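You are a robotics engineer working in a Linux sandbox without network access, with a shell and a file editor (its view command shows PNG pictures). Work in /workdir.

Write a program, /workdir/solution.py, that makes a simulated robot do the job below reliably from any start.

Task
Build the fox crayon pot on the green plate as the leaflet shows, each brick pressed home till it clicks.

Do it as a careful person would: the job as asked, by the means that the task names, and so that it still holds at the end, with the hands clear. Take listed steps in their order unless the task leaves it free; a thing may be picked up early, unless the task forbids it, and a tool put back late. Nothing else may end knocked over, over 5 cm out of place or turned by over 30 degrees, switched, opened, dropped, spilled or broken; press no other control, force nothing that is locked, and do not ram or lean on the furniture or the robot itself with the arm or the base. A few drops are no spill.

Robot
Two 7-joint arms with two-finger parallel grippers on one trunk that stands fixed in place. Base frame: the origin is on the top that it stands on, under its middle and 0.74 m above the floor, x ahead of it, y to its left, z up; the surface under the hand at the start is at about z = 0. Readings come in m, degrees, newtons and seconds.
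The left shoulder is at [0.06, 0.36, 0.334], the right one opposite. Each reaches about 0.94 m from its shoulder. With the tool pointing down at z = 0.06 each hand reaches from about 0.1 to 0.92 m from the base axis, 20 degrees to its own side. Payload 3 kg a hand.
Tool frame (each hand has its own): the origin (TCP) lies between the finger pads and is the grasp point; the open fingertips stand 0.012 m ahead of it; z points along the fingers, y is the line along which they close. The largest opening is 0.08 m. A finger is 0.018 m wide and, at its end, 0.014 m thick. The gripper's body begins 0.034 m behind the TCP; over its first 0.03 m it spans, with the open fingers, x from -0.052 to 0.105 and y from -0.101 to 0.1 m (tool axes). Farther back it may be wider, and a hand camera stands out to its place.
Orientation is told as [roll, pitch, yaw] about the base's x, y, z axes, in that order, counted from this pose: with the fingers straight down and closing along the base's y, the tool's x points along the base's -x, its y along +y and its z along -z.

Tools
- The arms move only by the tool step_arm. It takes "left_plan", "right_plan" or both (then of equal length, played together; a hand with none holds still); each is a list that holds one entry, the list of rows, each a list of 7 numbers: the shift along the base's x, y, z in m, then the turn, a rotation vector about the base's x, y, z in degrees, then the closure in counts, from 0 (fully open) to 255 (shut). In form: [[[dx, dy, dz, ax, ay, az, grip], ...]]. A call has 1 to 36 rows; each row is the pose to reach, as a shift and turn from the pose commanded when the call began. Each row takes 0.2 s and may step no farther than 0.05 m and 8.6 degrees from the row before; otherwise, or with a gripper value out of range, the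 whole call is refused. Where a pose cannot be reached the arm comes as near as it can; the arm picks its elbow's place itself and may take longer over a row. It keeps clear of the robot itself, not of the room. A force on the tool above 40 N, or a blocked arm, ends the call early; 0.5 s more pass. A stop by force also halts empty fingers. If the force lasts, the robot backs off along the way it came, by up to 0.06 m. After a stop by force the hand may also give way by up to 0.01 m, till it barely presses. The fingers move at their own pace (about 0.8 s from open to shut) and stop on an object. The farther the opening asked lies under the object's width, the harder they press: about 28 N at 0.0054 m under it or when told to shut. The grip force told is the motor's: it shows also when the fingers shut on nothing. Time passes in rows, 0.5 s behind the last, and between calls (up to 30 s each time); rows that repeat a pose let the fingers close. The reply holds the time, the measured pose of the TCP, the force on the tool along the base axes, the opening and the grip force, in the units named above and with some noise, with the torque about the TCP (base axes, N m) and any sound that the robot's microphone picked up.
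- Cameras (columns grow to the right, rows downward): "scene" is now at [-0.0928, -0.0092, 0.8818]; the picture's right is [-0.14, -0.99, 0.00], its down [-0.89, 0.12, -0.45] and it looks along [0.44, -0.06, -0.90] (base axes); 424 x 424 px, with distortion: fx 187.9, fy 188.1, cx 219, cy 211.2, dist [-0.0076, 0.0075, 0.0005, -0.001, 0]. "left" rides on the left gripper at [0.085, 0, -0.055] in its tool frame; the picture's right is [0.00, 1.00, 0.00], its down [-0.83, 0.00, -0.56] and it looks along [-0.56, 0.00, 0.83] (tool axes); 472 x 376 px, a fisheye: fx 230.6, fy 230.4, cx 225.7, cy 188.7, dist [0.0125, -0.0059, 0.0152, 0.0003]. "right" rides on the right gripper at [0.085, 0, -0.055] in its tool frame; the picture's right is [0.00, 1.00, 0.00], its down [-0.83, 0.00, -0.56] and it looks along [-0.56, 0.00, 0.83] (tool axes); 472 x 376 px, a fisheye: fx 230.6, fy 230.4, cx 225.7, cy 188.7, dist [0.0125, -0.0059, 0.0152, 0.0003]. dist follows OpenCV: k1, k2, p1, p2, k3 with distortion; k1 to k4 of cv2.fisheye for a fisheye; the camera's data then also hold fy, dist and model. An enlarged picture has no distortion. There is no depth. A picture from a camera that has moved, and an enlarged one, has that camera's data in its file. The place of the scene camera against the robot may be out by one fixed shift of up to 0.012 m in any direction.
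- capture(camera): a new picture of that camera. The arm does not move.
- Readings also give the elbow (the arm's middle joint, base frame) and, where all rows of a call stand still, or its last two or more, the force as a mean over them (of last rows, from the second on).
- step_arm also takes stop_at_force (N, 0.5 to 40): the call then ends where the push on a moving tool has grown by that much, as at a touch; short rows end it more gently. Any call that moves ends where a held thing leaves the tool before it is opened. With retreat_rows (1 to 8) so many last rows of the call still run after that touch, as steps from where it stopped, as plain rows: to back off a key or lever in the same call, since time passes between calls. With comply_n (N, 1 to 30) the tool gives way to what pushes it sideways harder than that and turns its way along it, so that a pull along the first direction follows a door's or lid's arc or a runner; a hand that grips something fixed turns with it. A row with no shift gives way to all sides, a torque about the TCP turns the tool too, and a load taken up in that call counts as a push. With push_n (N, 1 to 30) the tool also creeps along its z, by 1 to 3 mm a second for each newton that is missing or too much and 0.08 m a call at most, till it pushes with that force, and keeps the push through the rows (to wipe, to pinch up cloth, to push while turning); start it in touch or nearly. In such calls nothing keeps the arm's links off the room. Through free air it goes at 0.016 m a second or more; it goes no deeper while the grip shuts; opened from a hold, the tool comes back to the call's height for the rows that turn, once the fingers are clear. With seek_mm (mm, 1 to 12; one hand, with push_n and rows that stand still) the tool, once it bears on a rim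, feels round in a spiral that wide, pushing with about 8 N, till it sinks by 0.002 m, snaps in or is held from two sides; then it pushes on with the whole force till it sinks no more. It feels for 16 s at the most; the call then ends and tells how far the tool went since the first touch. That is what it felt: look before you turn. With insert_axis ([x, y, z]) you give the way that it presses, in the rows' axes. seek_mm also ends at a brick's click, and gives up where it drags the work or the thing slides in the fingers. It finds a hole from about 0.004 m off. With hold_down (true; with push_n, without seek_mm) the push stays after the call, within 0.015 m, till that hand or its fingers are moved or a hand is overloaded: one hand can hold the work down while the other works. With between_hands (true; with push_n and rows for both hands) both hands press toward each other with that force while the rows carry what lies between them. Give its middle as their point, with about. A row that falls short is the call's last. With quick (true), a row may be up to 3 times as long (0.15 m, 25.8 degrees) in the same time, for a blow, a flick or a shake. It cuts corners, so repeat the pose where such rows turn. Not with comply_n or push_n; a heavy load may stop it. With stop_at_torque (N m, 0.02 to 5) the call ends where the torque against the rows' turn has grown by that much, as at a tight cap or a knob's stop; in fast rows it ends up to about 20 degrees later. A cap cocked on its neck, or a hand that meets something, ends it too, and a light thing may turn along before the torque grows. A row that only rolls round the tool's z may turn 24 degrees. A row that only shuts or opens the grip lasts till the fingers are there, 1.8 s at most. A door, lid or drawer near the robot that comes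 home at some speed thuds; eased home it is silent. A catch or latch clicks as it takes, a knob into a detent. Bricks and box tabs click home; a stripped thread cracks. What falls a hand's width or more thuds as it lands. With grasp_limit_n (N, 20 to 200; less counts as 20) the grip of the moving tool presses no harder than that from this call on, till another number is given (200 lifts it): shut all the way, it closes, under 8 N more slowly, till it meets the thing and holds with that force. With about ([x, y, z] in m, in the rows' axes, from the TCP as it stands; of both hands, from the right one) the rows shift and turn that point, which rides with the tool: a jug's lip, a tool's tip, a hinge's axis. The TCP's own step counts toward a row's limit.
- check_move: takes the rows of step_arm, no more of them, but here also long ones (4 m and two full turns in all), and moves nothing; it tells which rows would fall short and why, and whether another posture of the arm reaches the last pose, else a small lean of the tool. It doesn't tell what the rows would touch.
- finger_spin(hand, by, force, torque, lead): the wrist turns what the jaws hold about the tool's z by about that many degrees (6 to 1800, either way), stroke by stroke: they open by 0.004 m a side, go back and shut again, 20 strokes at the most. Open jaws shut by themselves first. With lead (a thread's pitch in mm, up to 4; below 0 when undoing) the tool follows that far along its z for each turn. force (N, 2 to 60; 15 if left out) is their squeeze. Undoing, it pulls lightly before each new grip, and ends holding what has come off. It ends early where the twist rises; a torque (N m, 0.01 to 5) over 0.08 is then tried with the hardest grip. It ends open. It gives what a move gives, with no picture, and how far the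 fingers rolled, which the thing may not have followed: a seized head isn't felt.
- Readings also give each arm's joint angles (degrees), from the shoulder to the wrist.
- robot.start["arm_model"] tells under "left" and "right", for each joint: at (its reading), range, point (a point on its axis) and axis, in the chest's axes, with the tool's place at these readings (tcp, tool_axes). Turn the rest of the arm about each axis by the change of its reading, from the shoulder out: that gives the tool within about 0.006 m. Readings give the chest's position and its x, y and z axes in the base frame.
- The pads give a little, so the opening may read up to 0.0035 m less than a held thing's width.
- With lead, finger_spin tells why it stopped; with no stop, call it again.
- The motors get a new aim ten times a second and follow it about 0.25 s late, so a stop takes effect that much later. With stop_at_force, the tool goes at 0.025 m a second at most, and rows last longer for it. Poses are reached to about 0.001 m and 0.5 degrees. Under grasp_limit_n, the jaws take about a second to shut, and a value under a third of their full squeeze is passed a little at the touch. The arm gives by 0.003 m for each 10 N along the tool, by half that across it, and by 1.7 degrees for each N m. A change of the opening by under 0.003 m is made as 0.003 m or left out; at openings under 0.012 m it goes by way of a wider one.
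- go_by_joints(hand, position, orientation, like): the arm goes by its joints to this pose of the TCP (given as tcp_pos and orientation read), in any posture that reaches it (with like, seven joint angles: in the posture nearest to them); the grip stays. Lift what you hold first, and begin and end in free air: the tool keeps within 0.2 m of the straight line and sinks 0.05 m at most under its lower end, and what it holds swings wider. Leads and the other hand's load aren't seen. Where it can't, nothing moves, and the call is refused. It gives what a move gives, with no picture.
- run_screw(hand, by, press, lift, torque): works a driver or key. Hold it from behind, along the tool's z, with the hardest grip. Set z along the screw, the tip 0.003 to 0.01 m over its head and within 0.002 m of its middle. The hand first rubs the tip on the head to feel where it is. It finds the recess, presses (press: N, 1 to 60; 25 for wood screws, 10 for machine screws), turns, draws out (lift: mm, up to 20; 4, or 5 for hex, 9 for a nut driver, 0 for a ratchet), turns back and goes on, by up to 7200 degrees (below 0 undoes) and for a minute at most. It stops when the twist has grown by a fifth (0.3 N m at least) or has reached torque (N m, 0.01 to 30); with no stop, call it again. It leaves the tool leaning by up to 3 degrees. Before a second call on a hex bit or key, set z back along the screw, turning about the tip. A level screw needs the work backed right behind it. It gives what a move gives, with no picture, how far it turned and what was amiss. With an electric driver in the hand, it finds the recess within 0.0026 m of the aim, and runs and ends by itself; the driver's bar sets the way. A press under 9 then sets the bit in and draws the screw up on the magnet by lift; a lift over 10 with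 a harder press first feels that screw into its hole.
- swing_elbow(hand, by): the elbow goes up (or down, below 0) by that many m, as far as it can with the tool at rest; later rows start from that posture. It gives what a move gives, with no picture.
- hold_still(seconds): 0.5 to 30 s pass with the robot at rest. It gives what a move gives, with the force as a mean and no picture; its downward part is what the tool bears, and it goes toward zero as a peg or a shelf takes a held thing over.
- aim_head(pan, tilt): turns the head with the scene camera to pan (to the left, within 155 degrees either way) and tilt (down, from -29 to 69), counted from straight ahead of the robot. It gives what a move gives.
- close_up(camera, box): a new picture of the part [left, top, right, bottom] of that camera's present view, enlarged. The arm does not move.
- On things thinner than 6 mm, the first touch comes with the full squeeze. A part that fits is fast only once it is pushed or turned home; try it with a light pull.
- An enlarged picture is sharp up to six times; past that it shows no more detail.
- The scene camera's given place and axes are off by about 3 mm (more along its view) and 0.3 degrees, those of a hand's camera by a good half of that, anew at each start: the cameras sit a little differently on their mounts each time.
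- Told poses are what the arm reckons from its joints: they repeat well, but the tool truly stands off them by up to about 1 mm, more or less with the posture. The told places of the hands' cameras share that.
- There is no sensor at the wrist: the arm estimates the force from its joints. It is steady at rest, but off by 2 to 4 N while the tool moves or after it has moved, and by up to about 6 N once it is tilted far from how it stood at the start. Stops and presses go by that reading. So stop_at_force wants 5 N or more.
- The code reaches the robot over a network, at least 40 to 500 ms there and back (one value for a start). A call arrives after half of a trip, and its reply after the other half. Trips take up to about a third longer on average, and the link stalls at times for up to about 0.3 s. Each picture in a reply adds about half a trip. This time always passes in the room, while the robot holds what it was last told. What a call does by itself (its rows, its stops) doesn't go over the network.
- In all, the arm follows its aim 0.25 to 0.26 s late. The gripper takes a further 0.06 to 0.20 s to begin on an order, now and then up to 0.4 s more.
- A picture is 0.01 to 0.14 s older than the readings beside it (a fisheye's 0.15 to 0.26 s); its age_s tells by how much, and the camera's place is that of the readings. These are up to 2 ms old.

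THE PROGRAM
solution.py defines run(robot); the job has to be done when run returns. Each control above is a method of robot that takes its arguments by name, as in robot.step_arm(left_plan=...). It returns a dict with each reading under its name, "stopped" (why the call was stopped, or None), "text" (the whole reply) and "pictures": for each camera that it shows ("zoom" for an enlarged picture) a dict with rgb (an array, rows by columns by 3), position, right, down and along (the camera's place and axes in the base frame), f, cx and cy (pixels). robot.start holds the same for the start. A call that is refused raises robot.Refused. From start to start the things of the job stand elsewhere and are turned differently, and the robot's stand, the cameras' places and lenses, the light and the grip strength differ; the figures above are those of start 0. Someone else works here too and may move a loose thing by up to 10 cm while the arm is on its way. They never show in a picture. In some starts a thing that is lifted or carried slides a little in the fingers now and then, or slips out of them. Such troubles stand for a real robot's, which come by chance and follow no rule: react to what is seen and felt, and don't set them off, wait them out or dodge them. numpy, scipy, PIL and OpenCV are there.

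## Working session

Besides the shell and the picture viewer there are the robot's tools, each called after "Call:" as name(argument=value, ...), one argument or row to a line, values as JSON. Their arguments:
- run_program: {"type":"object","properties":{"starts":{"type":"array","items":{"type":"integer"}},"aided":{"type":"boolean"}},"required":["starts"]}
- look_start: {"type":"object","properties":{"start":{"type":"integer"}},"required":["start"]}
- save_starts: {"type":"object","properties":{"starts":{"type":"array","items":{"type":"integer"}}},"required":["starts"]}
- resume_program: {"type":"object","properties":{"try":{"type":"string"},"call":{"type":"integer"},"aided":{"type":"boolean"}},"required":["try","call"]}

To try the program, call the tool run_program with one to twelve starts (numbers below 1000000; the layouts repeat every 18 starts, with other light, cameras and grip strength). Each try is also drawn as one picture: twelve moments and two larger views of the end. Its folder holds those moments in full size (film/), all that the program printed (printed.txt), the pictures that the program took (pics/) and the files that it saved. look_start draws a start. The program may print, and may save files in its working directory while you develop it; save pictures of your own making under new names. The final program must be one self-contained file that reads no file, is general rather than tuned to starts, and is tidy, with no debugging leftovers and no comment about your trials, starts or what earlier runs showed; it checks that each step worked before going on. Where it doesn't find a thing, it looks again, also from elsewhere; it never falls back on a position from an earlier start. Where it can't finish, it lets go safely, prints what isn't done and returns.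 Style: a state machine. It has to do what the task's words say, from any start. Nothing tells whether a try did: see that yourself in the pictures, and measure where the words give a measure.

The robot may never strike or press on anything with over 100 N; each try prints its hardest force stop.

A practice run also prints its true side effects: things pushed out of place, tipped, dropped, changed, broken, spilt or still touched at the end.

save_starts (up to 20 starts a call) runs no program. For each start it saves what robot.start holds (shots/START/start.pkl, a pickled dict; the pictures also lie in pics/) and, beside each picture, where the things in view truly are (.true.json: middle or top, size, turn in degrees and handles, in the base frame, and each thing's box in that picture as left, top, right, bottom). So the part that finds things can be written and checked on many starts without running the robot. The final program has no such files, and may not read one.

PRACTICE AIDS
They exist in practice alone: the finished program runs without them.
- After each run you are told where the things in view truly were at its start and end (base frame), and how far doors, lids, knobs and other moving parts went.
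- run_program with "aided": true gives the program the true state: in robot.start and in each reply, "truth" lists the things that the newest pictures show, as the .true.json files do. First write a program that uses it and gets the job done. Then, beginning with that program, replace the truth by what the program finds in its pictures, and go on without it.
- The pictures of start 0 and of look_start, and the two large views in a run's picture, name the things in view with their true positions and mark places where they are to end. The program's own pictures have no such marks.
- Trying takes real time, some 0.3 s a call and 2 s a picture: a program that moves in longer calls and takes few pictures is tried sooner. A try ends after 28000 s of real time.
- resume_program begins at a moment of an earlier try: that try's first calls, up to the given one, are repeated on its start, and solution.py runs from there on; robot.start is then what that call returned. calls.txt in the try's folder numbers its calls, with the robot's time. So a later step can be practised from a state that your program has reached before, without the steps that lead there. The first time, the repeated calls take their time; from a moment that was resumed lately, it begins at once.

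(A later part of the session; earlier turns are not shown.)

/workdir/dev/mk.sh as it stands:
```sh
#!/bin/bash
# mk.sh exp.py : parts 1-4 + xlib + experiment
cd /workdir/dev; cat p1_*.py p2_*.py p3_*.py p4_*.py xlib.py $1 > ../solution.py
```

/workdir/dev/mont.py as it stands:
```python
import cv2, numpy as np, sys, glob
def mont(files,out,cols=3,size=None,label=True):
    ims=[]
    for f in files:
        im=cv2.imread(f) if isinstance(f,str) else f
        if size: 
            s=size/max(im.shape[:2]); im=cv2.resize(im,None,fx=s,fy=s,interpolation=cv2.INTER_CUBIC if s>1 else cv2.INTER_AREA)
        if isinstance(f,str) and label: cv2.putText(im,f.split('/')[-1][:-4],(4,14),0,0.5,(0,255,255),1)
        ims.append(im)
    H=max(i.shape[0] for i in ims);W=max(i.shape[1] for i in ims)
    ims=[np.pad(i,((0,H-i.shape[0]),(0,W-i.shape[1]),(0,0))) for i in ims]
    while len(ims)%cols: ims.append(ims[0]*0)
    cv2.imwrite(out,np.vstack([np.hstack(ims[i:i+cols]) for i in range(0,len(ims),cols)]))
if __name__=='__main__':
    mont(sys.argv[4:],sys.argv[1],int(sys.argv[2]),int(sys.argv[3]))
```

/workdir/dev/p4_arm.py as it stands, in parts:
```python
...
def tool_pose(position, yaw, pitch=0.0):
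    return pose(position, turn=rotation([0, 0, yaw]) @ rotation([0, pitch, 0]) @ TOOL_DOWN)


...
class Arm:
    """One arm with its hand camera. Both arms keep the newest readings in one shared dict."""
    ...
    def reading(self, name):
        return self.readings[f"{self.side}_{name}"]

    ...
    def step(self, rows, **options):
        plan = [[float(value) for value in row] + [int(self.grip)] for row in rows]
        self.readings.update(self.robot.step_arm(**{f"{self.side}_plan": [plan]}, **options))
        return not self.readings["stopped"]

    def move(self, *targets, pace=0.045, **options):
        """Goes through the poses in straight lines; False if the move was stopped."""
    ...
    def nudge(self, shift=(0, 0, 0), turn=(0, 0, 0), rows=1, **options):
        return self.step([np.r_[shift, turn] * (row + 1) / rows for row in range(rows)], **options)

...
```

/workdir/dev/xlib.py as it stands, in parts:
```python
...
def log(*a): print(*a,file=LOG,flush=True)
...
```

```bash
cd /workdir; cat dev/p2_fit.py; cat dev/p3_find.py
```

```text
# ---------------------------------------------------------------- fitting shapes to pictures

class View:
    """An enlarged (pinhole) picture, with the solids that may stand in the way of its sight."""

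    BINS = 12

    def __init__(self, picture, screens=()):
        self.rgb = np.asarray(picture["rgb"])
        self.eye = np.array(picture["position"], float)
        self.axes = unit(np.array([picture["right"], picture["down"], picture["along"]], float))
        self.f = float(picture["f"])
        self.centre = np.array([picture["cx"], picture["cy"]], float)
        self.screens = list(screens)
        self.size = np.array(self.rgb.shape[1::-1])
        self.tone = cv2.GaussianBlur(np.log(self.rgb.astype(np.float32) + 25), (0, 0), 0.8)
        self.maps = {}

    def project(self, points):
        seen = (points - self.eye) @ self.axes.T
        return self.centre + self.f * seen[..., :2] / np.maximum(seen[..., 2:], 1e-3)

    def on_plane(self, pixels, height):
        rays = np.concatenate([(pixels - self.centre) / self.f, np.ones_like(pixels[..., :1])], -1) @ self.axes
        return self.eye + rays * (height - self.eye[2]) / rays[..., 2:]

    def inside(self, pixels, margin=2):
        return ((pixels >= margin) & (pixels <= self.size - 1 - margin)).all(-1)

    def scale(self, point):
        """Pixels to the metre at this point."""
        return self.f / max((point - self.eye) @ self.axes[2], 1e-3)

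    def normals(self, points, directions):
        along = unit(self.project(points + 1e-4 * directions) - self.project(points))
        return np.stack([-along[:, 1], along[:, 0]], 1)

    def edge_maps(self, blur):
        """For each direction, how clearly each pixel lies on an edge across it (0 to 1), spread by blur pixels."""
        blur = round(2 * blur) / 2
        if blur not in self.maps:
            gx = cv2.Scharr(self.tone, cv2.CV_32F, 1, 0, scale=1 / 32)
            gy = cv2.Scharr(self.tone, cv2.CV_32F, 0, 1, scale=1 / 32)
            xx, xy, yy = (gx * gx).sum(2), (gx * gy).sum(2), (gy * gy).sum(2)
            total = xx + yy + 4 * np.percentile(xx + yy, 35) + 0.02 ** 2
            maps = [((xx - yy) * np.cos(2 * angle) + 2 * xy * np.sin(2 * angle)) / total
                    for angle in np.arange(self.BINS) * np.pi / self.BINS]
            maps = [np.maximum(each, 0).astype(np.float32) ** 2 for each in maps]
            self.maps[blur] = np.array([cv2.GaussianBlur(each, (0, 0), blur) if blur else each for each in maps])
        return self.maps[blur]

    def edge_strength(self, pixels, normals, blur):
        bins = np.rint(np.arctan2(normals[:, 1], normals[:, 0]) / np.pi * self.BINS).astype(int) % self.BINS
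        spots = np.clip(np.rint(pixels), 0, self.size - 1).astype(int)
        return self.edge_maps(blur)[bins, spots[..., 1], spots[..., 0]] * self.inside(pixels)

    def edges_near(self, pixels, normals, reach):
        """Offsets along the normals and strengths of the edges within reach of each pixel."""
        steps = np.arange(-np.ceil(2 * reach) - 2, np.ceil(2 * reach) + 3) / 2
        spots = (pixels[:, None] + steps[:, None] * normals[:, None]).astype(np.float32)
        tone = cv2.remap(self.tone, spots[..., 0], spots[..., 1], cv2.INTER_CUBIC, borderMode=cv2.BORDER_REPLICATE)
        slope = np.linalg.norm(tone[:, 2:] - tone[:, :-2], axis=2)
        before, here, after = slope[:, :-2], slope[:, 1:-1], slope[:, 2:]
        peak = (here > before) & (here >= after)
        offsets = steps[2:-2] + np.where(peak, 0.25 * (before - after) / np.minimum(before - 2 * here + after, -1e-9), 0)
        return offsets, peak * here ** 2 / (here ** 2 + 0.035 ** 2)


def seen_edges(view, shape, frame, most=900):
    """Up to so many visible edge samples of the shape that lie in the picture."""
    edges, on_stud = shape.outline(frame, view.eye, view.screens)
    chosen = np.flatnonzero(view.inside(view.project(apply(frame, edges[:, :3])), 4))
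    if len(chosen) > most:
        chosen = np.random.default_rng(0).choice(chosen, most, replace=False)
    return edges[chosen], on_stud[chosen]


def search(view, shape, frames, reach, step, most=300):
    """Each pose slid level to where its edges match the picture best: (score, pose) pairs, best first."""
    line = np.arange(-round(reach / step), round(reach / step) + 1) * step
    shifts = np.stack(np.meshgrid(line, line, [0.0]), -1).reshape(-1, 3)
    found = []
    for frame in frames:
        edges, _ = seen_edges(view, shape, frame, most)
        if len(edges) < 30:
            continue
        points = apply(frame, edges[:, :3])
        normals = view.normals(points, edges[:, 3:] @ frame[:3, :3].T)
        blur = 0.5 * step * view.scale(frames[0][:3, 3])
        scores = view.edge_strength(view.project(points + shifts[:, None]), normals, blur).mean(1)
        found.append((scores.max(), moved(frame, shifts[scores.argmax()])))
    return sorted(found, key=lambda pair: -pair[0])


def refine(views, shape, frame, slack, prior=None, start=0.001):
    """The pose drawn onto the nearest edges; slack (m, m, m, deg, deg, deg) says how far it may be from the prior."""
    prior = frame if prior is None else prior
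    stiffness = np.diag(1 / np.r_[slack[:3], np.radians(slack[3:])] ** 2)
    for width in start * np.array([1.0, 0.6, 0.35]):
        sights = []
        for view in views:
            edges, _ = seen_edges(view, shape, frame)
            if len(edges) < 20:
                continue
            points = apply(frame, edges[:, :3])
            pixels, normals = view.project(points), view.normals(points, edges[:, 3:] @ frame[:3, :3].T)
            spread = max(width * view.scale(points.mean(0)), 0.7)
            sights.append((view, edges[:, :3], pixels, normals, spread, *view.edges_near(pixels, normals, 3 * spread)))
        for _ in range(6):
            matrix = stiffness.copy()
            pull = stiffness @ np.r_[prior[:3, 3] - frame[:3, 3], np.radians(turn_between(frame, prior))]
            for view, local, pixels, normals, spread, offsets, strengths in sights:
                points = apply(frame, local)
                now = view.project(points)
                errors = offsets - ((now - pixels) * normals).sum(1, keepdims=True)
                votes = strengths * np.exp(-0.5 * (errors / spread) ** 2)
                total = votes.sum(1)
                error = (votes * errors).sum(1) / (total + 1e-9)
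                weight = total / (total + 0.3) * min(1.0, 150 / len(points)) / 0.7 ** 2
                across = normals @ view.axes[:2] * view.f - ((now - view.centre) * normals).sum(1)[:, None] * view.axes[2]
                across /= ((points - view.eye) @ view.axes[2])[:, None]
                rates = np.c_[across, np.cross(points - frame[:3, 3], across)]
                matrix += rates.T @ (rates * weight[:, None])
                pull += rates.T @ (weight * error)
            change = np.linalg.solve(matrix, pull)
            frame = moved(frame, change[:3], np.degrees(change[3:]))
    return frame


def match(view, shape, frame):
    """The share of the shape's visible edges that the picture bears out: of the body's, of the studs'."""
    edges, on_stud = seen_edges(view, shape, frame)
    if len(edges) < 20:
        return 0.0, 0.0
    points = apply(frame, edges[:, :3])
    pixels, normals = view.project(points), view.normals(points, edges[:, 3:] @ frame[:3, :3].T)
    spread = max(0.0003 * view.scale(points.mean(0)), 0.8)
    offsets, strengths = view.edges_near(pixels, normals, 2 * spread)
    hits = (strengths * np.exp(-0.5 * (offsets / spread) ** 2)).max(1)
    return hits[~on_stud].sum() / max((~on_stud).sum(), 10), hits[on_stud].sum() / max(on_stud.sum(), 10)


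# ---------------------------------------------------------------- finding things

LEVEL = np.array([0.004, 0.004, 0.003, 1.5, 1.5, 6.0])
LOOSE = np.array([0.006, 0.006, 0.004, 10.0, 10.0, 10.0])


class Brick:
    def __init__(self, kind, colour, frame, score):
        self.kind, self.colour, self.frame, self.score = kind, colour, frame, score

    @property
    def shape(self):
        return SHAPES[self.kind]

    @property
    def middle(self):
        return apply(self.frame, BRICK_H / 2 * UP)


def from_above(view, height, grain, reach=0.2):
    """The picture laid flat on a level plane: the image, each pixel's place and whether the picture covers it."""
    corners = view.on_plane(np.array([[0, 0], [1, 0], [0, 1], [1, 1], [0.5, 0.5]]) * (view.size - 1.0), height)
    low = np.maximum(corners.min(0), corners[4] - reach)
    high = np.minimum(corners.max(0), corners[4] + reach)
    x, y = np.meshgrid(np.arange(low[0], high[0], grain), np.arange(low[1], high[1], grain))
    places = np.stack([x, y, np.full_like(x, height)], -1)
    pixels = view.project(places).astype(np.float32)
    image = cv2.remap(view.rgb, pixels[..., 0], pixels[..., 1], cv2.INTER_LINEAR, borderMode=cv2.BORDER_REPLICATE)
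    return image, places, view.inside(pixels)


def find_studs(view, height):
    """Places and strengths of the rings that studs at about this height show."""
    grain = 0.0005
    image, places, covered = from_above(view, height, grain)
    tone = cv2.GaussianBlur(np.log(image.astype(np.float32) + 25), (0, 0), 0.8)
    gx = cv2.Scharr(tone, cv2.CV_32F, 1, 0, scale=1 / 32)
    gy = cv2.Scharr(tone, cv2.CV_32F, 0, 1, scale=1 / 32)
    xx, xy, yy = (gx * gx).sum(2), (gx * gy).sum(2), (gy * gy).sum(2)
    total = xx + yy + 4 * np.percentile((xx + yy)[covered], 35) + 0.02 ** 2
    u, v = np.meshgrid(*[np.arange(-12, 13) * grain] * 2)
    radius, angle = np.hypot(u, v), np.arctan2(v, u)
    ring = sum(np.exp(-0.5 * ((radius - r) / 0.0005) ** 2) / r for r in (BORE_R, STUD_R))
    ring /= ring.sum()
    strength = (cv2.filter2D((xx - yy) / total, -1, ring * np.cos(2 * angle))
                + cv2.filter2D(2 * xy / total, -1, ring * np.sin(2 * angle))) * covered
    peaks = (strength >= cv2.dilate(strength, np.ones((15, 15), np.uint8))) & (strength > 0.4)
    return places[peaks], strength[peaks]


def brick_guesses(studs):
    """(kind, pose, studs used) for each way that a pair of studs and its neighbours could be one brick's."""
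    gaps = np.linalg.norm(studs[:, None] - studs, axis=2)
    guesses = {}
    for i, j in np.argwhere(np.abs(gaps - PITCH) < 0.002):
        step = studs[j] - studs[i]
        yaw = np.degrees(np.arctan2(step[1], step[0]))
        between = (studs[i] + studs[j]) / 2 - (BRICK_H + STUD_H) * UP
        for kind, turn, offset, least in (("long", 0, (0, 0.5), 7), ("long", 0, (1, 0.5), 7), ("square", 0, (0, 0.5), 4),
                                          ("round", 0, (0, 0.5), 3), ("slope", 90, (0, 0.5), 2)):
            frame = pose(apply(pose(between, yaw), np.r_[offset, 0] * PITCH), yaw + turn)
            misses = np.linalg.norm(apply(frame, SHAPES[kind].studs)[:, None, :2] - studs[:, :2], axis=2)
            used = frozenset(np.flatnonzero(misses.min(0) < 0.003))
            if len(used) >= least:
                guesses.setdefault((kind, used, i < j if len(used) == 2 else None), frame)
    return [(key[0], frame, key[1]) for key, frame in guesses.items()]


def body_pixels(view, shape, frame):
    """Masks of the picture: the shape's own pixels, and a band round it."""
    mask = np.zeros(view.rgb.shape[:2], np.uint8)
    corners = view.project(apply(frame, shape.body_edges[:, :3]))
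    cv2.fillConvexPoly(mask, cv2.convexHull(np.rint(np.clip(corners, -5000, 5000)).astype(np.int32)), 1)
    millimetre = view.scale(frame[:3, 3]) / 1000
    inner = cv2.distanceTransform(mask, cv2.DIST_L2, 3) > millimetre
    outer = cv2.distanceTransform(1 - mask, cv2.DIST_L2, 3)
    return inner, (outer > 3 * millimetre) & (outer < 14 * millimetre)


def hue_and_fullness(rgb):
    hsv = cv2.cvtColor(np.asarray(rgb, np.float32).reshape(-1, 1, 3) / 255, cv2.COLOR_RGB2HSV)
    return hsv.reshape(np.shape(rgb)).transpose(-1, *range(np.ndim(rgb) - 1))


def colour_shares(view, shape, frame):
    """The shares of the shape's pixels that are warm, blue and dark."""
    inner, band = body_pixels(view, shape, frame)
    if inner.sum() < 30 or band.sum() < 30:
        return np.zeros(3)
    hue, fullness, value = hue_and_fullness(cv2.blur(view.rgb, (3, 3))[inner])
    around = np.median(view.rgb[band].max(1)) / 255
    return np.array([((np.abs(wrap(hue - 12)) < 18) & (fullness > 0.5)).mean(),
                     ((np.abs(hue - 225) < 25) & (fullness > 0.5)).mean(), (value < 0.6 * around).mean()])


def colour_of(kind, shares):
    warm, blue, dark = shares
    if kind == "slope":
        return "brown"
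    if kind == "round":
        return "blue" if blue > 0.08 else "black" if dark > 0.25 else "white"
    return "orange" if warm > 0.15 else "white"


def fit_brick(view, kind, frame):
    """The brick that this guess settles on, upright or leaning."""
    shape = SHAPES[kind]
    guesses = [moved(frame, turn=(0, 0, turn)) for turn in (-4, 0, 4)]
    fits = []
    for _, start in search(view, shape, guesses, 0.002, 0.001, 150)[:1]:
        level = refine([view], shape, start, LEVEL)
        for fit in (level, refine([view], shape, start, LOOSE, start=0.0022)):
            fits.append((np.mean(match(view, shape, fit)) - 0.002 * tilt_of(fit), fit))
    score, frame = max(fits, key=lambda pair: pair[0], default=(0.0, frame))
    return Brick(kind, colour_of(kind, colour_shares(view, shape, frame)), frame, score)


def overlap(first, second):
    """Whether two bricks would fill the same room."""
    for one, other in ((first, second), (second, first)):
        core = apply(one.frame, one.shape.studs * [1, 1, 0.5])
        if (np.abs(apply(np.linalg.inv(other.frame), core)[:, :2]) < other.shape.half).all(1).any():
            return True
    return False


def best_apart(bricks):
    """Of bricks that would fill the same room, the one that explains the most."""
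    kept = []
    for brick in sorted(bricks, key=lambda each: -each.score - 0.025 * len(each.shape.studs)):
        if not any(overlap(brick, other) for other in kept):
            kept.append(brick)
    return kept


def find_bricks(view, wanted=lambda place: True):
    """The upright bricks that lie well inside the picture."""
    studs, _ = find_studs(view, MAT_H / 2 + BRICK_H + STUD_H)
    studs = studs[[wanted(stud) for stud in studs]] if len(studs) else studs
    guesses = brick_guesses(studs)
    bricks, taken = [], set()
    for size in range(8, 1, -1):
        fits = []
        for kind, frame, used in guesses:
            rim = apply(frame, SHAPES[kind].studs * ([1.3, 1.8, 1] if kind == "long" else [2.6, 2.6, 1]))
            if len(used) == size and not used & taken and view.inside(view.project(rim), 0).all():
                fits.append((fit_brick(view, kind, frame), used))
        for brick, used in fits:
            if brick.score > 0.55:
                bricks.append(brick)
                taken |= used
    return best_apart(bricks)
```

```bash
cd /workdir; cat dev/p4_arm.py; cat dev/xlib.py; cat dev/t.py; cat dev/x1.py; cat dev/e5.py
```

```text
# ---------------------------------------------------------------- the arms

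TOOL_DOWN = np.diag([-1.0, 1.0, -1.0])
FINGERTIP = 0.012
FULL_OPENING = 0.08
SHOULDER = np.array([0.06, 0.36])


def tool_pose(position, yaw, pitch=0.0):
    return pose(position, turn=rotation([0, 0, yaw]) @ rotation([0, pitch, 0]) @ TOOL_DOWN)


def tool_yaw(frame):
    return np.degrees(np.arctan2(-frame[0, 1], frame[1, 1]))


def hand_boxes(opening):
    """The hand as (low, high) boxes in the tool's axes: fingertips, fingers, body and camera."""
    boxes = []
    for inner, outer, half, back, front in ((0.0, 0.014, 0.009, -0.007, FINGERTIP), (0.006, 0.022, 0.010, -0.017, -0.007),
                                            (0.008, 0.030, 0.011, -0.034, -0.017)):
        boxes.append(([-half, opening / 2 + inner, back], [half, opening / 2 + outer, front]))
        boxes.append(([-half, -opening / 2 - outer, back], [half, -opening / 2 - inner, front]))
    return boxes + [([-0.052, -0.101, -0.11], [0.034, 0.101, -0.034]), ([0.034, -0.025, -0.11], [0.105, 0.025, -0.034])]


class Arm:
    """One arm with its hand camera. Both arms keep the newest readings in one shared dict."""

    def __init__(self, robot, side, readings):
        self.robot, self.side, self.readings = robot, side, readings
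        self.sign = 1 if side == "left" else -1
        self.lens = robot.start["pictures"][side]
        self.grip = 0
        self.mount_error = np.zeros(3)
        inverse = np.linalg.inv(self.pose)
        axes = np.array([self.lens["right"], self.lens["down"], self.lens["along"]])
        self.camera = inverse @ pose(self.lens["position"], turn=axes.T)

    def reading(self, name):
        return self.readings[f"{self.side}_{name}"]

    @property
    def pose(self):
        turn = Rotation.from_euler("xyz", self.reading("orientation"), degrees=True).as_matrix()
        return pose(self.reading("tcp_pos"), turn=turn @ TOOL_DOWN)

    @property
    def opening(self):
        return self.reading("gripper_width")

    def unwound(self, frame):
        """The tool's yaw counted the way the wrist has to wind, and how far that is from the wrist's middle."""
        reach = frame[:2, 3] - SHOULDER * [1, self.sign]
        middle = np.degrees(np.arctan2(reach[1], reach[0])) - self.sign * 50
        off = wrap(tool_yaw(frame) - middle)
        return middle + off, abs(off)

    def path(self, start, end, pace):
        """Poses from start to end, no more than a row apart."""
        spin = self.unwound(end)[0] - self.unwound(start)[0]
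        lean = turn_between(start, moved(end, turn=(0, 0, -spin)))
        shift = end[:3, 3] - start[:3, 3]
        count = int(np.ceil(max(np.linalg.norm(shift) / pace, np.hypot(spin, np.linalg.norm(lean)) / 8, 1)))
        return [moved(moved(start, shift * part, lean * part), turn=(0, 0, spin * part))
                for part in np.arange(1, count + 1) / count]

    def step(self, rows, **options):
        plan = [[float(value) for value in row] + [int(self.grip)] for row in rows]
        self.readings.update(self.robot.step_arm(**{f"{self.side}_plan": [plan]}, **options))
        return not self.readings["stopped"]

    def move(self, *targets, pace=0.045, **options):
        """Goes through the poses in straight lines; False if the move was stopped."""
        start, poses = self.pose, []
        for target in targets:
            poses += self.path(poses[-1] if poses else start, target, pace)
        while poses:
            part, poses = poses[:20], poses[20:]
            if not self.step([np.r_[each[:3, 3] - start[:3, 3], turn_between(start, each)] for each in part], **options):
                return False
            start = part[-1]
        return True

    def nudge(self, shift=(0, 0, 0), turn=(0, 0, 0), rows=1, **options):
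        return self.step([np.r_[shift, turn] * (row + 1) / rows for row in range(rows)], **options)

    def aim_fingers(self, opening):
        """Sets the opening that the next rows ask for."""
        self.grip = int(round(255 * np.clip(1 - opening / FULL_OPENING, 0, 1)))

    def set_fingers(self, opening):
        self.aim_fingers(opening)
        self.nudge()

    def screens(self):
        return [moved_planes(self.pose, box_planes(*box)) for box in hand_boxes(self.opening)[:-1]]

    def look(self, points):
        """An enlarged picture that holds these points, as far as the camera sees them."""
        seen = apply(np.linalg.inv(self.pose @ self.camera), points)
        angles = np.arctan2(np.hypot(seen[:, 0], seen[:, 1]), seen[:, 2])
        pixels = [self.lens["cx"], self.lens["cy"]] + self.lens["f"] * angles[:, None] * unit(seen[:, :2])
        height, width = np.shape(self.lens["rgb"])[:2]
        low = np.clip(pixels.min(0), (30, 0), (width - 70, height - 70))
        high = np.clip(pixels.max(0), low + 40, (width - 30, height - 30))
        picture = self.robot.close_up(camera=self.side, box=[int(value) for value in (*low, *high)])["pictures"]["zoom"]
        view = View(picture, self.screens())
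        view.eye -= self.pose[:3, :3] @ self.mount_error
        return view

    def look_at(self, centre, radius):
        """An enlarged picture of a ball of room."""
        camera = self.pose @ self.camera
        sight = unit(centre - camera[:3, 3])
        across = unit(np.cross(camera[:3, 1], sight))
        return self.look(centre + radius * np.array([across, -across, np.cross(sight, across), np.cross(across, sight)]))

import time, sys
LOG=open('log.txt','w')
def log(*a): print(*a,file=LOG,flush=True)
def ps(T): return '(%.2f %.2f %.2f) yaw %.2f tilt(%.2f %.2f)'%(*(T[:3,3]*1000),yaw_of(T),np.degrees(T[0,2]),np.degrees(T[1,2]))
def st(a,tag=''):
    r=a.readings
    extra=[l for l in r['text'].split('\n') if not l.startswith(('left','right_','right j','chest','clock','stopped'))]
    log(tag,'t',r['clock'],a.reading('tcp_pos'),a.reading('orientation'),'F',a.reading('force'),'w',a.opening,a.reading('finger_force'),(r['stopped'] or '')[:60],extra)
def save(name,view,items,s=2):
    im=cv2.resize(np.clip(view.rgb[:,:,::-1]*1.2,0,255).astype(np.uint8),None,fx=s,fy=s,interpolation=cv2.INTER_CUBIC)
    for shape,T in items:
        e,_=seen_edges(view,shape,T,5000)
        for p in view.project(apply(T,e[:,:3])):
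            cv2.circle(im,tuple(np.rint(((p+0.5)*s-0.5)*16).astype(int)),14,(255,0,255),-1,cv2.LINE_AA,4)
    cv2.imwrite(name+'.jpg',im)
FREE=np.array([.005,.005,.005,3,3,3])
def fit(v,shape,T,reach=0.005,turns=(0,),slack=FREE):
    s,T=search(v,shape,[moved(T,turn=(0,0,a)) for a in turns],reach,0.0008)[0]
    T=refine([v],shape,T,slack); return refine([v],shape,T,slack,start=0.0005)
def pick(a,kind,T,yaw,depth=0.011,off=(0,0),opening=0.046):
    top=T[:3,3]+BRICK_H*UP
    a.aim_fingers(opening)
    p=a.pose[:3,3]
    a.move(moved(a.pose,(0,0,max(0,0.11-p[2]))),tool_pose([top[0],top[1],0.11],yaw),tool_pose(top+[0,0,0.04],yaw))
    v=a.look_at(top-0.008*UP,0.05); T=fit(v,SHAPES[kind],T,turns=(-4,0,4))
    log('pick',ps(T),match(v,SHAPES[kind],T))
    yaw=yaw+wrap(yaw_of(T)-yaw,45)
    g=tool_pose(apply(T,[*off,BRICK_H-depth+FINGERTIP]),yaw)
    a.move(g,pace=0.02); a.move(g); a.set_fingers(0); st(a,'closed')
    held=np.linalg.inv(a.pose)@T
    a.move(moved(g,(0,0,0.08)))
    return held
def measure(a,kind,held,W,TW,name=None):
    B=a.pose@held
    v=a.look_at(apply(B,[0,0,0.005]),0.055)
    B=fit(v,SHAPES[kind],B,0.003); mb=match(v,SHAPES[kind],B)
    sc=list(v.screens)
    v.screens=sc+[moved_planes(B,p) for p in SHAPES[kind].solids]
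    TW=fit(v,W,TW,0.004); mw=match(v,W,TW)
    if name: save(name,v,[(W,TW),(SHAPES[kind],B)])
    log('   held',ps(np.linalg.inv(a.pose@pose(turn=TOOL_DOWN))@B),np.round(mb,2),'work',ps(TW),np.round(mw,2))
    return np.linalg.inv(a.pose)@B,TW
def align(a,kind,held,W,TW,slot,lift,name=None,off=(0,0),n=4):
    for it in range(n):
        held,TW=measure(a,kind,held,W,TW,name if it==0 else None)
        rel=np.linalg.inv(TW@slot)@a.pose@held
        log('   rel',ps(rel))
        goal=TW@slot@pose([*off,lift])@np.linalg.inv(held)
        d=goal[:3,3]-a.pose[:3,3]; r=turn_between(a.pose,goal)
        if np.linalg.norm(d[:2])<0.0002 and abs(d[2])<0.0005 and np.abs(r).max()<0.4: break
        a.nudge(d,r); st(a,'   nudge')
    return held,TW
import json,glob,sys,time
import numpy as np, cv2
sys.path.insert(0,'/workdir/dev')
from mont import mont
def loadpic(f):
    j=json.load(open(f[:-3]+'json')); j['rgb']=cv2.imread(f)[:,:,::-1].copy(); return j
def draw(M,view,items,s=2,gain=1.0):
    im=cv2.resize(np.clip(view.rgb[:,:,::-1]*gain,0,255).astype(np.uint8),None,fx=s,fy=s,interpolation=cv2.INTER_CUBIC)
    for shape,T in items:
        e,_=M['seen_edges'](view,shape,T,5000)
        for p in view.project(M['apply'](T,e[:,:3])):
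            cv2.circle(im,tuple(np.rint(((p+0.5)*s-0.5)*16).astype(int)),14,(255,0,255),-1,cv2.LINE_AA,4)
    return im
def load(*parts):
    M={}
    import glob
    for f in sorted(glob.glob('/workdir/dev/p[0-9]*.py')):
        if not parts or int(f.split('/')[-1][1]) in parts: exec(compile(open(f).read(),f,'exec'),M)
    return M
def ps(M,T): return '(%.2f %.2f %.2f) yaw %.2f tilt(%.2f %.2f)'%(*(T[:3,3]*1000),M['yaw_of'](T),np.degrees(T[0,2]),np.degrees(T[1,2]))
def run(robot):
    rd=dict(robot.start); a=Arm(robot,'right',rd)
    TW=pose((.39,-.009,0),-1); W=SHAPES['plate']
    a.move(tool_pose([0.40,-0.009,0.14],0))
    v=a.look_at(TW[:3,3],0.1); TW=fit(v,W,TW); log('plate',ps(TW))
    held=pick(a,'long',pose((.317,-.215,.006),90),90)
    slot=pose((0,-0.032,PLATE_H),90)
    goal=TW@slot@pose([0,0,STUD_H+0.003])@np.linalg.inv(held)
    a.move(moved(goal,(0,0,0.06)),goal)
    for k,off in enumerate([(0,0.0015),(0,0.001),(0,0.0006),(0,0.0003),(0,0)]):
        log('OFF',off)
        held,TW=align(a,'long',held,W,TW,slot,STUD_H+0.001,'a%d'%k,off)
        z0=a.pose[2,3]; tot=0
        for i in range(8):
            a.nudge((0,0,-0.001),rows=1); st(a,'down'); tot+=0.001
            if a.reading('force')[2]>14: break
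        held,TW=measure(a,'long',held,W,TW); log('   rel',ps(np.linalg.inv(TW@slot)@a.pose@held))
        if z0-a.pose[2,3]>0.003: break
        a.nudge((0,0,tot+0.001))
    for i in range(8):
        a.nudge((0,0,-0.001),rows=1); st(a,'press')
        if a.reading('force')[2]>32: break
    held,TW=measure(a,'long',held,W,TW,'end'); log('   rel',ps(np.linalg.inv(TW@slot)@a.pose@held))
    a.set_fingers(0.045); st(a); a.nudge((0,0,0.05),rows=2); st(a)
from t import *
M=load(1,2,3); globals().update(M)
from collections import defaultdict
T=defaultdict(list);F=[]
for s in range(8):
  tr=json.load(open(f'/workdir/shots/{s}/pics/000_scene.true.json'))['things']
  pl=np.array(tr[0]['centre']); PT=np.linalg.inv(pose(pl,tr[0]['yaw']))
  allb=[];t=time.time()
  for f in sorted(glob.glob(f'/workdir/runs/005_start{s}/pics/*zoom.png')):
    v=View(loadpic(f))
    bs=find_bricks(v,lambda p: np.abs(apply(PT,p)[:2]).max()>0.07 and p[0]<0.51)
    st,sg=find_studs(v,0.0264)
    for b in bs:
        b.sh=colour_shares(v,b.shape,b.frame); b.m=match(v,b.shape,b.frame); b.f=f[-12:]
        for p in v.on_plane(v.project(apply(b.frame,b.shape.studs+STUD_H*UP)),0.0264):
            d=np.linalg.norm(st-p,axis=1); T[b.colour].append(sg[d.argmin()] if d.min()<.002 else 0)
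    allb+=bs
  bs=best_apart(allb)
  print('start',s,len(bs),'%.1fs'%(time.time()-t))
  for b in sorted(allb,key=lambda b:(b.kind,b.colour)):
    if b.score<0.68 or (b.kind=='round' and 0.01<b.sh[1]<.3): print('  ',b.kind,b.colour,'%.2f'%b.score,np.round(b.m,2),ps(M,b.frame),np.round(b.sh,2),b.f,b in bs)
  from collections import Counter; print(sorted(Counter(b.colour+b.kind for b in bs).items()))
for k,v in T.items(): print(k,np.round(np.percentile(v,[0,2,10,50]),2))
```

```bash
cd /workdir; cat runs/006_start4/log.txt | cut -c1-260; ls runs/006_start4 runs/006_start4/pics | head -60
```

```text
plate (390.46 -10.14 -1.12) yaw -1.11 tilt(-0.38 0.09)
pick (318.15 -213.99 5.36) yaw 90.18 tilt(-0.13 -0.42) (np.float64(0.9363294215980117), np.float64(0.8557303359172568))
closed t 12.9 [0.3182, -0.2143, 0.025] [-0.1, 0.3, 90.2] F [0.6, 0.6, 0.4] w 0.0308 41.3  []
OFF (0, 0.0015)
   held (-0.60 -0.45 -19.63) yaw -0.00 tilt(-0.62 -0.01) [0.87 0.88] work (390.76 -9.28 -0.70) yaw -1.06 tilt(-0.19 -0.35) [0.84 0.83]
   rel (-1.46 -0.67 6.58) yaw -0.15 tilt(0.33 -0.09)
   nudge t 18.4 [0.3868, -0.0405, 0.0307] [-0.6, 0.1, 88.8] F [-1.2, 1.4, 1.8] w 0.0308 41.1  []
   held (-0.33 -1.01 -19.65) yaw 0.02 tilt(-0.65 -0.07) [0.92 0.86] work (391.16 -9.43 -0.16) yaw -1.09 tilt(-0.06 -0.26) [0.83 0.84]
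   rel (0.54 2.54 4.97) yaw -0.08 tilt(-0.29 0.48)
   nudge t 19.4 [0.3884, -0.0414, 0.0302] [-0.1, 0.6, 89.3] F [1.1, 0.8, 2.0] w 0.0308 41.0  []
   held (-0.30 -1.01 -19.28) yaw -0.00 tilt(-0.63 -0.07) [0.91 0.87] work (391.26 -9.32 -0.22) yaw -1.08 tilt(-0.13 -0.24) [0.82 0.84]
   rel (-0.58 1.18 4.90) yaw 0.37 tilt(0.22 -0.09)
   nudge t 20.5 [0.3884, -0.0405, 0.0315] [-0.1, 0.1, 88.8] F [-1.7, 0.0, 2.0] w 0.0308 41.1  []
   held (-0.22 -0.76 -19.51) yaw -0.01 tilt(-0.62 -0.09) [0.91 0.86] work (390.99 -9.24 -0.39) yaw -1.07 tilt(-0.08 -0.26) [0.82 0.84]
   rel (0.50 1.20 6.13) yaw -0.14 tilt(-0.26 -0.06)
   nudge t 21.5 [0.3882, -0.0409, 0.0299] [-0.1, 0.6, 88.8] F [0.5, 1.1, 1.5] w 0.0308 41.3  []
down t 22.3 [0.3883, -0.0408, 0.0296] [-0.2, 0.5, 88.8] F [-0.1, 0.9, 2.9] w 0.0308 40.9  []
down t 23.1 [0.3883, -0.0408, 0.0296] [-0.2, 0.5, 88.8] F [0.0, 1.0, 3.4] w 0.0308 41.3  []
down t 23.9 [0.3884, -0.0406, 0.0295] [-0.3, 0.4, 88.8] F [-0.8, -0.3, 7.6] w 0.0308 41.4  []
down t 24.7 [0.3887, -0.0404, 0.0295] [-0.4, 0.3, 88.9] F [-0.8, -0.3, 10.6] w 0.0308 41.0  []
down t 25.4 [0.3886, -0.0405, 0.0294] [-0.5, 0.3, 88.9] F [-0.1, -0.2, 10.5] w 0.0308 40.6  []
down t 26.2 [0.3886, -0.0404, 0.0295] [-0.5, 0.2, 88.8] F [-1.0, 0.3, 12.7] w 0.0308 41.4  []
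down t 27.0 [0.3886, -0.0403, 0.0295] [-0.4, 0.4, 88.9] F [-2.5, -0.8, 16.8] w 0.0308 40.6  []
   held (-0.22 -0.73 -19.43) yaw -0.03 tilt(-0.86 0.09) [0.91 0.88] work (391.47 -8.69 -0.34) yaw -1.08 tilt(-0.08 -0.30) [0.82 0.83]
   rel (0.05 1.40 4.19) yaw -0.04 tilt(-0.16 0.42)
OFF (0, 0.001)
   held (-0.21 -0.54 -19.07) yaw 0.07 tilt(-0.95 0.04) [0.91 0.88] work (391.32 -9.01 -0.08) yaw -1.14 tilt(-0.08 -0.27) [0.8  0.84]
   rel (-0.75 2.29 4.88) yaw 0.00 tilt(0.02 0.06)
   nudge t 29.1 [0.3898, -0.0403, 0.0308] [-0.1, 0.6, 88.8] F [-0.4, 1.1, 0.6] w 0.0308 40.5  []
   held (-0.14 -0.61 -19.19) yaw 0.03 tilt(-0.89 0.12) [0.9  0.87] work (391.33 -8.99 -0.30) yaw -1.12 tilt(-0.12 -0.28) [0.84 0.84]
   rel (0.38 0.25 5.67) yaw -0.05 tilt(-0.01 0.10)
   nudge t 30.2 [0.3885, -0.0401, 0.0307] [-0.1, 0.6, 88.8] F [0.2, 0.0, -0.2] w 0.0308 40.9  []
   held (-0.36 -0.71 -19.14) yaw 0.05 tilt(-0.86 0.12) [0.88 0.88] work (391.33 -8.93 -0.30) yaw -1.11 tilt(-0.09 -0.26) [0.81 0.84]
   rel (0.28 1.46 5.62) yaw -0.04 tilt(0.00 0.13)
   nudge t 31.3 [0.3895, -0.0414, 0.0307] [-0.1, 0.6, 88.8] F [2.0, 1.8, 1.1] w 0.0308 40.9  []
   held (0.54 -0.10 -19.30) yaw 0.04 tilt(-0.86 0.11) [0.93 0.88] work (390.41 -8.16 -0.44) yaw -1.11 tilt(-0.10 -0.28) [0.83 0.83]
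   rel (-0.86 0.11 5.59) yaw -0.04 tilt(0.01 0.12)
   nudge t 32.5 [0.3888, -0.0402, 0.0298] [0.4, 0.7, 88.8] F [0.7, -0.2, 1.2] w 0.0308 40.9  []
down t 33.3 [0.3886, -0.0401, 0.0298] [0.4, 0.7, 88.8] F [0.6, -0.4, 1.1] w 0.0308 40.8  []
down t 34.0 [0.3888, -0.04, 0.0297] [0.3, 0.6, 88.8] F [1.0, 0.3, 3.4] w 0.0308 41.2  []
down t 34.8 [0.3889, -0.0398, 0.0297] [0.2, 0.5, 88.9] F [-0.2, -0.9, 6.4] w 0.0308 40.4  []
down t 35.6 [0.3888, -0.0397, 0.0296] [0.1, 0.5, 88.8] F [0.7, -2.5, 8.7] w 0.0308 41.3  []
down t 36.4 [0.389, -0.039, 0.0293] [0.1, 0.4, 88.8] F [-2.3, 0.1, 12.5] w 0.0308 41.4  []
down t 37.2 [0.3889, -0.0391, 0.0292] [-0.1, 0.4, 88.8] F [-2.2, -0.8, 15.3] w 0.0308 40.5  []
   held (-0.36 -0.78 -19.03) yaw 0.04 tilt(-0.84 0.05) [0.85 0.86] work (391.74 -8.18 -0.26) yaw -1.08 tilt(-0.11 -0.32) [0.83 0.83]
   rel (0.60 1.42 4.22) yaw -0.09 tilt(-0.12 0.05)
OFF (0, 0.0006)
   held (-0.33 -0.75 -19.00) yaw 0.05 tilt(-0.77 0.18) [0.91 0.87] work (391.36 -8.34 0.10) yaw -1.09 tilt(-0.09 -0.25) [0.78 0.84]
   rel (-0.53 2.01 4.94) yaw -0.06 tilt(0.18 -0.30)
   nudge t 39.3 [0.3897, -0.0393, 0.0311] [-0.1, 0.2, 89.3] F [-0.1, 0.1, -1.0] w 0.0308 40.9  []
   held (-0.48 -0.93 -19.48) yaw 0.04 tilt(-0.81 0.15) [0.91 0.87] work (391.38 -8.41 -0.42) yaw -1.09 tilt(-0.11 -0.26) [0.84 0.83]
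   rel (0.59 0.11 5.79) yaw 0.44 tilt(-0.35 0.15)
   nudge t 40.4 [0.3899, -0.04, 0.0309] [-0.1, 0.6, 88.8] F [-0.3, 0.8, 2.7] w 0.0308 40.8  []
   held (-0.25 -0.84 -19.20) yaw 0.03 tilt(-0.76 0.14) [0.91 0.87] work (391.46 -8.12 -0.31) yaw -1.09 tilt(-0.12 -0.27) [0.82 0.83]
   rel (-0.30 0.06 5.76) yaw -0.08 tilt(0.11 0.13)
   nudge t 41.4 [0.3888, -0.0403, 0.031] [0.4, 0.7, 88.8] F [-0.1, 1.7, 2.0] w 0.0308 41.2  []
   held (-0.20 -0.80 -19.32) yaw 0.01 tilt(-0.81 0.21) [0.9  0.87] work (391.08 -8.26 -0.23) yaw -1.05 tilt(-0.10 -0.27) [0.82 0.83]
   rel (-0.46 1.01 5.66) yaw -0.14 tilt(0.16 -0.28)
   nudge t 42.4 [0.3884, -0.0389, 0.0298] [-0.1, 0.6, 88.8] F [-0.9, 0.6, 1.6] w 0.0308 40.9  []
down t 43.2 [0.3894, -0.0387, 0.0295] [-0.2, 0.5, 88.8] F [-1.0, 1.7, 2.8] w 0.0308 41.2  []
down t 44.0 [0.3896, -0.0391, 0.0294] [-0.1, 0.5, 88.9] F [-0.8, 2.8, 5.4] w 0.0308 42.0  []
down t 44.8 [0.3893, -0.0391, 0.0294] [-0.2, 0.5, 88.8] F [-0.3, -0.2, 7.2] w 0.0308 41.0  []
down t 45.6 [0.3895, -0.0389, 0.0294] [-0.1, 0.5, 88.9] F [-0.6, -1.2, 9.1] w 0.0308 41.5  []
down t 46.4 [0.3895, -0.0387, 0.0294] [-0.2, 0.4, 88.9] F [0.8, 0.0, 11.7] w 0.0308 40.9  []
down t 47.1 [0.3894, -0.0387, 0.0294] [-0.2, 0.2, 88.9] F [0.1, 1.6, 14.9] w 0.0308 41.0  []
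   held (-0.48 -0.81 -19.27) yaw -0.00 tilt(-0.55 0.13) [0.91 0.86] work (391.53 -8.02 -0.30) yaw -1.04 tilt(-0.13 -0.33) [0.83 0.83]
   rel (0.80 0.68 4.21) yaw -0.06 tilt(-0.02 0.21)
OFF (0, 0.0003)
   held (-0.46 -0.63 -18.91) yaw -0.00 tilt(-0.39 0.15) [0.89 0.85] work (390.99 -8.79 -0.05) yaw -1.08 tilt(-0.10 -0.27) [0.81 0.83]
   rel (0.69 0.63 5.00) yaw -0.03 tilt(0.38 0.16)
   nudge t 49.3 [0.3892, -0.0406, 0.0314] [-0.1, 0.0, 88.9] F [-0.1, 1.8, 0.8] w 0.0308 41.0  []
   held (-0.41 -0.84 -19.20) yaw -0.02 tilt(-0.45 0.12) [0.9  0.85] work (390.69 -9.00 -0.40) yaw -1.08 tilt(-0.08 -0.25) [0.81 0.84]
   rel (0.02 0.00 6.34) yaw -0.04 tilt(-0.20 0.14)
   nudge t 50.3 [0.3893, -0.0409, 0.0301] [0.4, 0.0, 88.8] F [0.4, -0.2, 1.9] w 0.0308 40.9  []
   held (-0.29 -0.99 -19.10) yaw 0.06 tilt(-0.36 0.08) [0.89 0.85] work (390.72 -9.00 -0.23) yaw -1.05 tilt(-0.10 -0.30) [0.83 0.83]
   rel (-0.15 -0.04 4.99) yaw -0.09 tilt(-0.06 -0.41)
   nudge t 51.4 [0.3887, -0.0394, 0.03] [-0.1, 0.5, 88.9] F [1.2, -0.1, 0.8] w 0.0308 40.9  []
   held (-0.40 -1.25 -18.87) yaw 0.01 tilt(-0.41 0.13) [0.91 0.86] work (391.09 -9.23 -0.06) yaw -1.07 tilt(-0.09 -0.31) [0.88 0.84]
   rel (1.28 0.52 4.96) yaw -0.01 tilt(0.40 0.15)
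   nudge t 52.5 [0.3888, -0.041, 0.0297] [-0.1, 0.0, 88.9] F [1.4, 1.5, 0.6] w 0.0308 41.1  []
down t 53.2 [0.3888, -0.0413, 0.0289] [-0.1, 0.0, 88.9] F [1.3, 2.1, 1.1] w 0.0308 41.0  []
down t 54.0 [0.3888, -0.0413, 0.0289] [-0.1, 0.0, 88.9] F [1.4, 2.2, 1.3] w 0.0308 41.2  []
down t 54.8 [0.3888, -0.0413, 0.0286] [-0.1, 0.0, 88.9] F [0.4, 1.2, 4.4] w 0.0308 40.7  []
down t 55.6 [0.3889, -0.0412, 0.0285] [-0.1, 0.0, 88.9] F [-0.3, 0.5, 7.3] w 0.0308 41.4  []
down t 56.4 [0.3891, -0.0411, 0.0284] [-0.1, 0.0, 88.9] F [-0.8, -0.2, 10.3] w 0.0308 41.2  []
down t 57.2 [0.3892, -0.0407, 0.0283] [-0.1, 0.0, 88.9] F [-1.6, -0.8, 13.1] w 0.0308 41.2  []
down t 58.0 [0.3893, -0.0407, 0.0282] [-0.1, -0.1, 88.9] F [-2.6, 0.7, 15.5] w 0.0308 41.4  []
   held (-0.25 -0.97 -19.43) yaw 0.04 tilt(-0.36 0.07) [0.92 0.87] work (390.93 -8.92 -0.49) yaw -1.07 tilt(-0.10 -0.29) [0.79 0.82]
   rel (0.03 0.01 3.02) yaw 0.01 tilt(-0.17 0.07)
OFF (0, 0)
   held (-0.09 -0.88 -19.47) yaw 0.01 tilt(-0.41 0.08) [0.92 0.87] work (389.62 -9.11 1.27) yaw -1.26 tilt(0.14 -0.64) [0.69 0.63]
   rel (-0.91 -0.60 4.23) yaw 0.17 tilt(0.33 0.33)
   nudge t 60.1 [0.3886, -0.0407, 0.0318] [0.5, -0.4, 88.9] F [1.1, 0.3, -0.6] w 0.0308 41.1  []
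   held (-0.24 -0.88 -19.30) yaw -0.01 tilt(-0.35 0.12) [0.92 0.87] work (389.28 -7.59 2.45) yaw -1.34 tilt(0.61 -1.18) [0.7  0.64]
   rel (-1.01 -0.70 4.32) yaw 0.24 tilt(0.42 0.26)
   nudge t 61.1 [0.3875, -0.0399, 0.0328] [0.5, -0.9, 88.9] F [2.0, 0.4, -0.6] w 0.0308 41.0  []
   held (-0.27 -1.04 -19.33) yaw 0.02 tilt(-0.35 0.07) [0.92 0.88] work (388.36 -6.62 3.74) yaw -1.27 tilt(0.66 -1.65) [0.71 0.64]
   rel (-0.96 -0.63 4.27) yaw 0.20 tilt(0.39 0.27)
   nudge t 62.2 [0.3876, -0.0393, 0.0336] [1.1, -1.3, 88.4] F [0.8, 0.1, 0.9] w 0.0308 41.0  []
   held (-0.15 -0.78 -19.03) yaw -0.02 tilt(-0.35 0.11) [0.91 0.87] work (388.77 -6.82 5.98) yaw -1.61 tilt(1.06 -1.53) [0.78 0.83]
   rel (0.02 0.00 3.03) yaw 0.01 tilt(-0.15 0.11)
   nudge t 63.3 [0.3875, -0.039, 0.0363] [1.1, -1.3, 88.4] F [0.4, 0.0, -1.8] w 0.0308 41.4  []
down t 64.2 [0.3872, -0.0392, 0.0345] [1.1, -1.3, 88.4] F [0.3, 0.0, 0.9] w 0.0308 41.1  []
down t 65.0 [0.3872, -0.0391, 0.0341] [1.1, -1.3, 88.4] F [-0.4, 0.1, 2.3] w 0.0308 41.4  []
down t 65.8 [0.3874, -0.0389, 0.0328] [1.1, -1.3, 88.4] F [-0.3, -0.6, 3.5] w 0.0308 41.5  []
down t 66.6 [0.3875, -0.0389, 0.0327] [1.1, -1.3, 88.4] F [-0.3, -0.4, 3.6] w 0.0308 41.1  []
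down t 67.4 [0.3873, -0.039, 0.0315] [1.1, -1.3, 88.4] F [-1.2, 1.6, 1.4] w 0.0308 40.8  []
down t 68.2 [0.3873, -0.0392, 0.0302] [1.1, -1.3, 88.4] F [-1.6, 1.2, 0.8] w 0.0308 41.0  []
down t 69.0 [0.3872, -0.0392, 0.0292] [1.0, -1.3, 88.4] F [-0.7, 2.4, 0.8] w 0.0308 41.3  []
down t 69.8 [0.3874, -0.0391, 0.0283] [1.0, -1.2, 88.4] F [-0.4, 2.0, 2.6] w 0.0308 40.8  []
   held (-0.19 -0.77 -19.14) yaw 0.05 tilt(-0.36 0.09) [0.91 0.87] work (386.20 -8.89 4.67) yaw -0.48 tilt(1.79 -2.02) [0.67 0.4 ]
   rel (2.18 -1.75 -0.82) yaw -1.03 tilt(0.43 0.93)
press t 70.8 [0.3874, -0.0391, 0.0282] [1.1, -1.2, 88.4] F [-0.9, 1.9, 4.7] w 0.0308 41.3  []
press t 71.6 [0.3874, -0.039, 0.0281] [1.0, -1.1, 88.4] F [-1.7, 1.3, 7.4] w 0.0308 41.7  []
press t 72.4 [0.3874, -0.039, 0.0281] [1.0, -1.0, 88.4] F [-2.4, 0.6, 10.1] w 0.0308 41.4  []
press t 73.2 [0.3875, -0.0389, 0.0279] [1.0, -1.0, 88.4] F [-3.1, 0.3, 12.6] w 0.0308 41.3  []
press t 74.0 [0.3878, -0.0386, 0.028] [1.0, -1.0, 88.4] F [-3.6, -0.2, 16.0] w 0.0308 40.5  []
press t 74.7 [0.388, -0.0385, 0.0276] [1.0, -1.1, 88.4] F [-3.9, -1.9, 18.6] w 0.0308 41.1  []
press t 75.5 [0.388, -0.0385, 0.0276] [1.0, -1.1, 88.4] F [-3.6, -1.5, 17.9] w 0.0308 41.1  []
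press t 76.3 [0.3882, -0.0384, 0.0262] [1.0, -1.2, 88.4] F [-4.0, -1.1, 18.7] w 0.0308 40.5  []
   held (-0.57 -0.70 -19.24) yaw 0.00 tilt(-0.25 0.13) [0.91 0.84] work (387.31 -7.62 4.57) yaw 0.08 tilt(2.31 -3.01) [0.77 0.43]
   rel (1.21 -1.11 -2.35) yaw -1.62 tilt(1.54 1.48)
 t 78.6 [0.3883, -0.0387, 0.0261] [1.0, -1.2, 88.4] F [2.0, 1.3, 1.2] w 0.0448 0.1  []
 t 79.6 [0.3874, -0.0392, 0.0703] [1.0, -1.2, 88.4] F [-1.3, 1.3, 0.6] w 0.0448 0.1  []
runs/006_start4:
a0.jpg
a1.jpg
a2.jpg
a3.jpg
a4.jpg
calls.txt
end.jpg
film
film.png
log.txt
pics
printed.txt
solution.py

runs/006_start4/pics:
000_left.json
000_left.png
000_right.json
000_right.png
000_scene.json
000_scene.png
002_zoom.json
002_zoom.png
005_zoom.json
005_zoom.png
012_zoom.json
012_zoom.png
014_zoom.json
014_zoom.png
016_zoom.json
016_zoom.png
019_zoom.json
019_zoom.png
029_zoom.json
029_zoom.png
031_zoom.json
031_zoom.png
033_zoom.json
033_zoom.png
035_zoom.json
035_zoom.png
038_zoom.json
038_zoom.png
047_zoom.json
047_zoom.png
049_zoom.json
049_zoom.png
051_zoom.json
051_zoom.png
053_zoom.json
053_zoom.png
055_zoom.json
055_zoom.png
065_zoom.json
065_zoom.png
067_zoom.json
067_zoom.png
069_zoom.json
069_zoom.png
```

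View /workdir/start0/pics/000_scene.png

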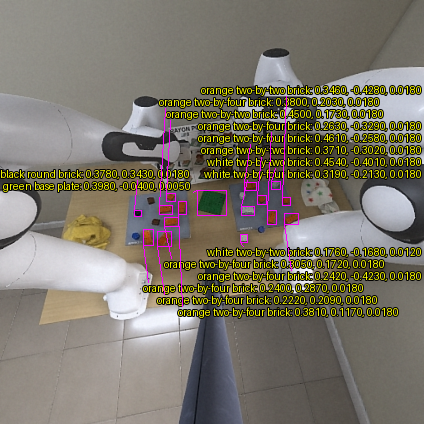

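```bash
cd /workdir/dev; cat > x2.py <<'E'
def j(a,tag=''):
    log(tag,np.round(np.array(a.reading('tcp_pos'))*1000,1),a.reading('orientation'),a.reading('joint angles'),a.reading('force'))
def run(robot):
    rd=dict(robot.start); a=Arm(robot,'right',rd)
    a.move(tool_pose([0.39,-0.04,0.10],89)); j(a,'arrive')
    for i in range(3): a.nudge(); j(a,'still')
    for i in range(12): a.nudge((0.0003,0,0)); j(a,'x+')
    for i in range(12): a.nudge((-0.0003,0,0)); j(a,'x-')
    for i in range(10): a.nudge((0,0.0003,0)); j(a,'y+')
    log('approaches')
    for d in [(0,0),(0,0),(0,0),(0.0005,0),(0.0005,0),(0,0.0005),(0,0.0005),(-0.0005,-0.0005),(-0.0005,-0.0005)]:
        a.step([[d[0],d[1],z,0,0,0] for z in (0.01,0.02,0.02,0.012,0.006,0.003,0)]); j(a,str(d))
    for i in range(8): a.nudge((0,0,-0.001)); j(a,'z-')
    log(rd['text'])
E
./mk.sh x2.py
```

```text
(no output)
```

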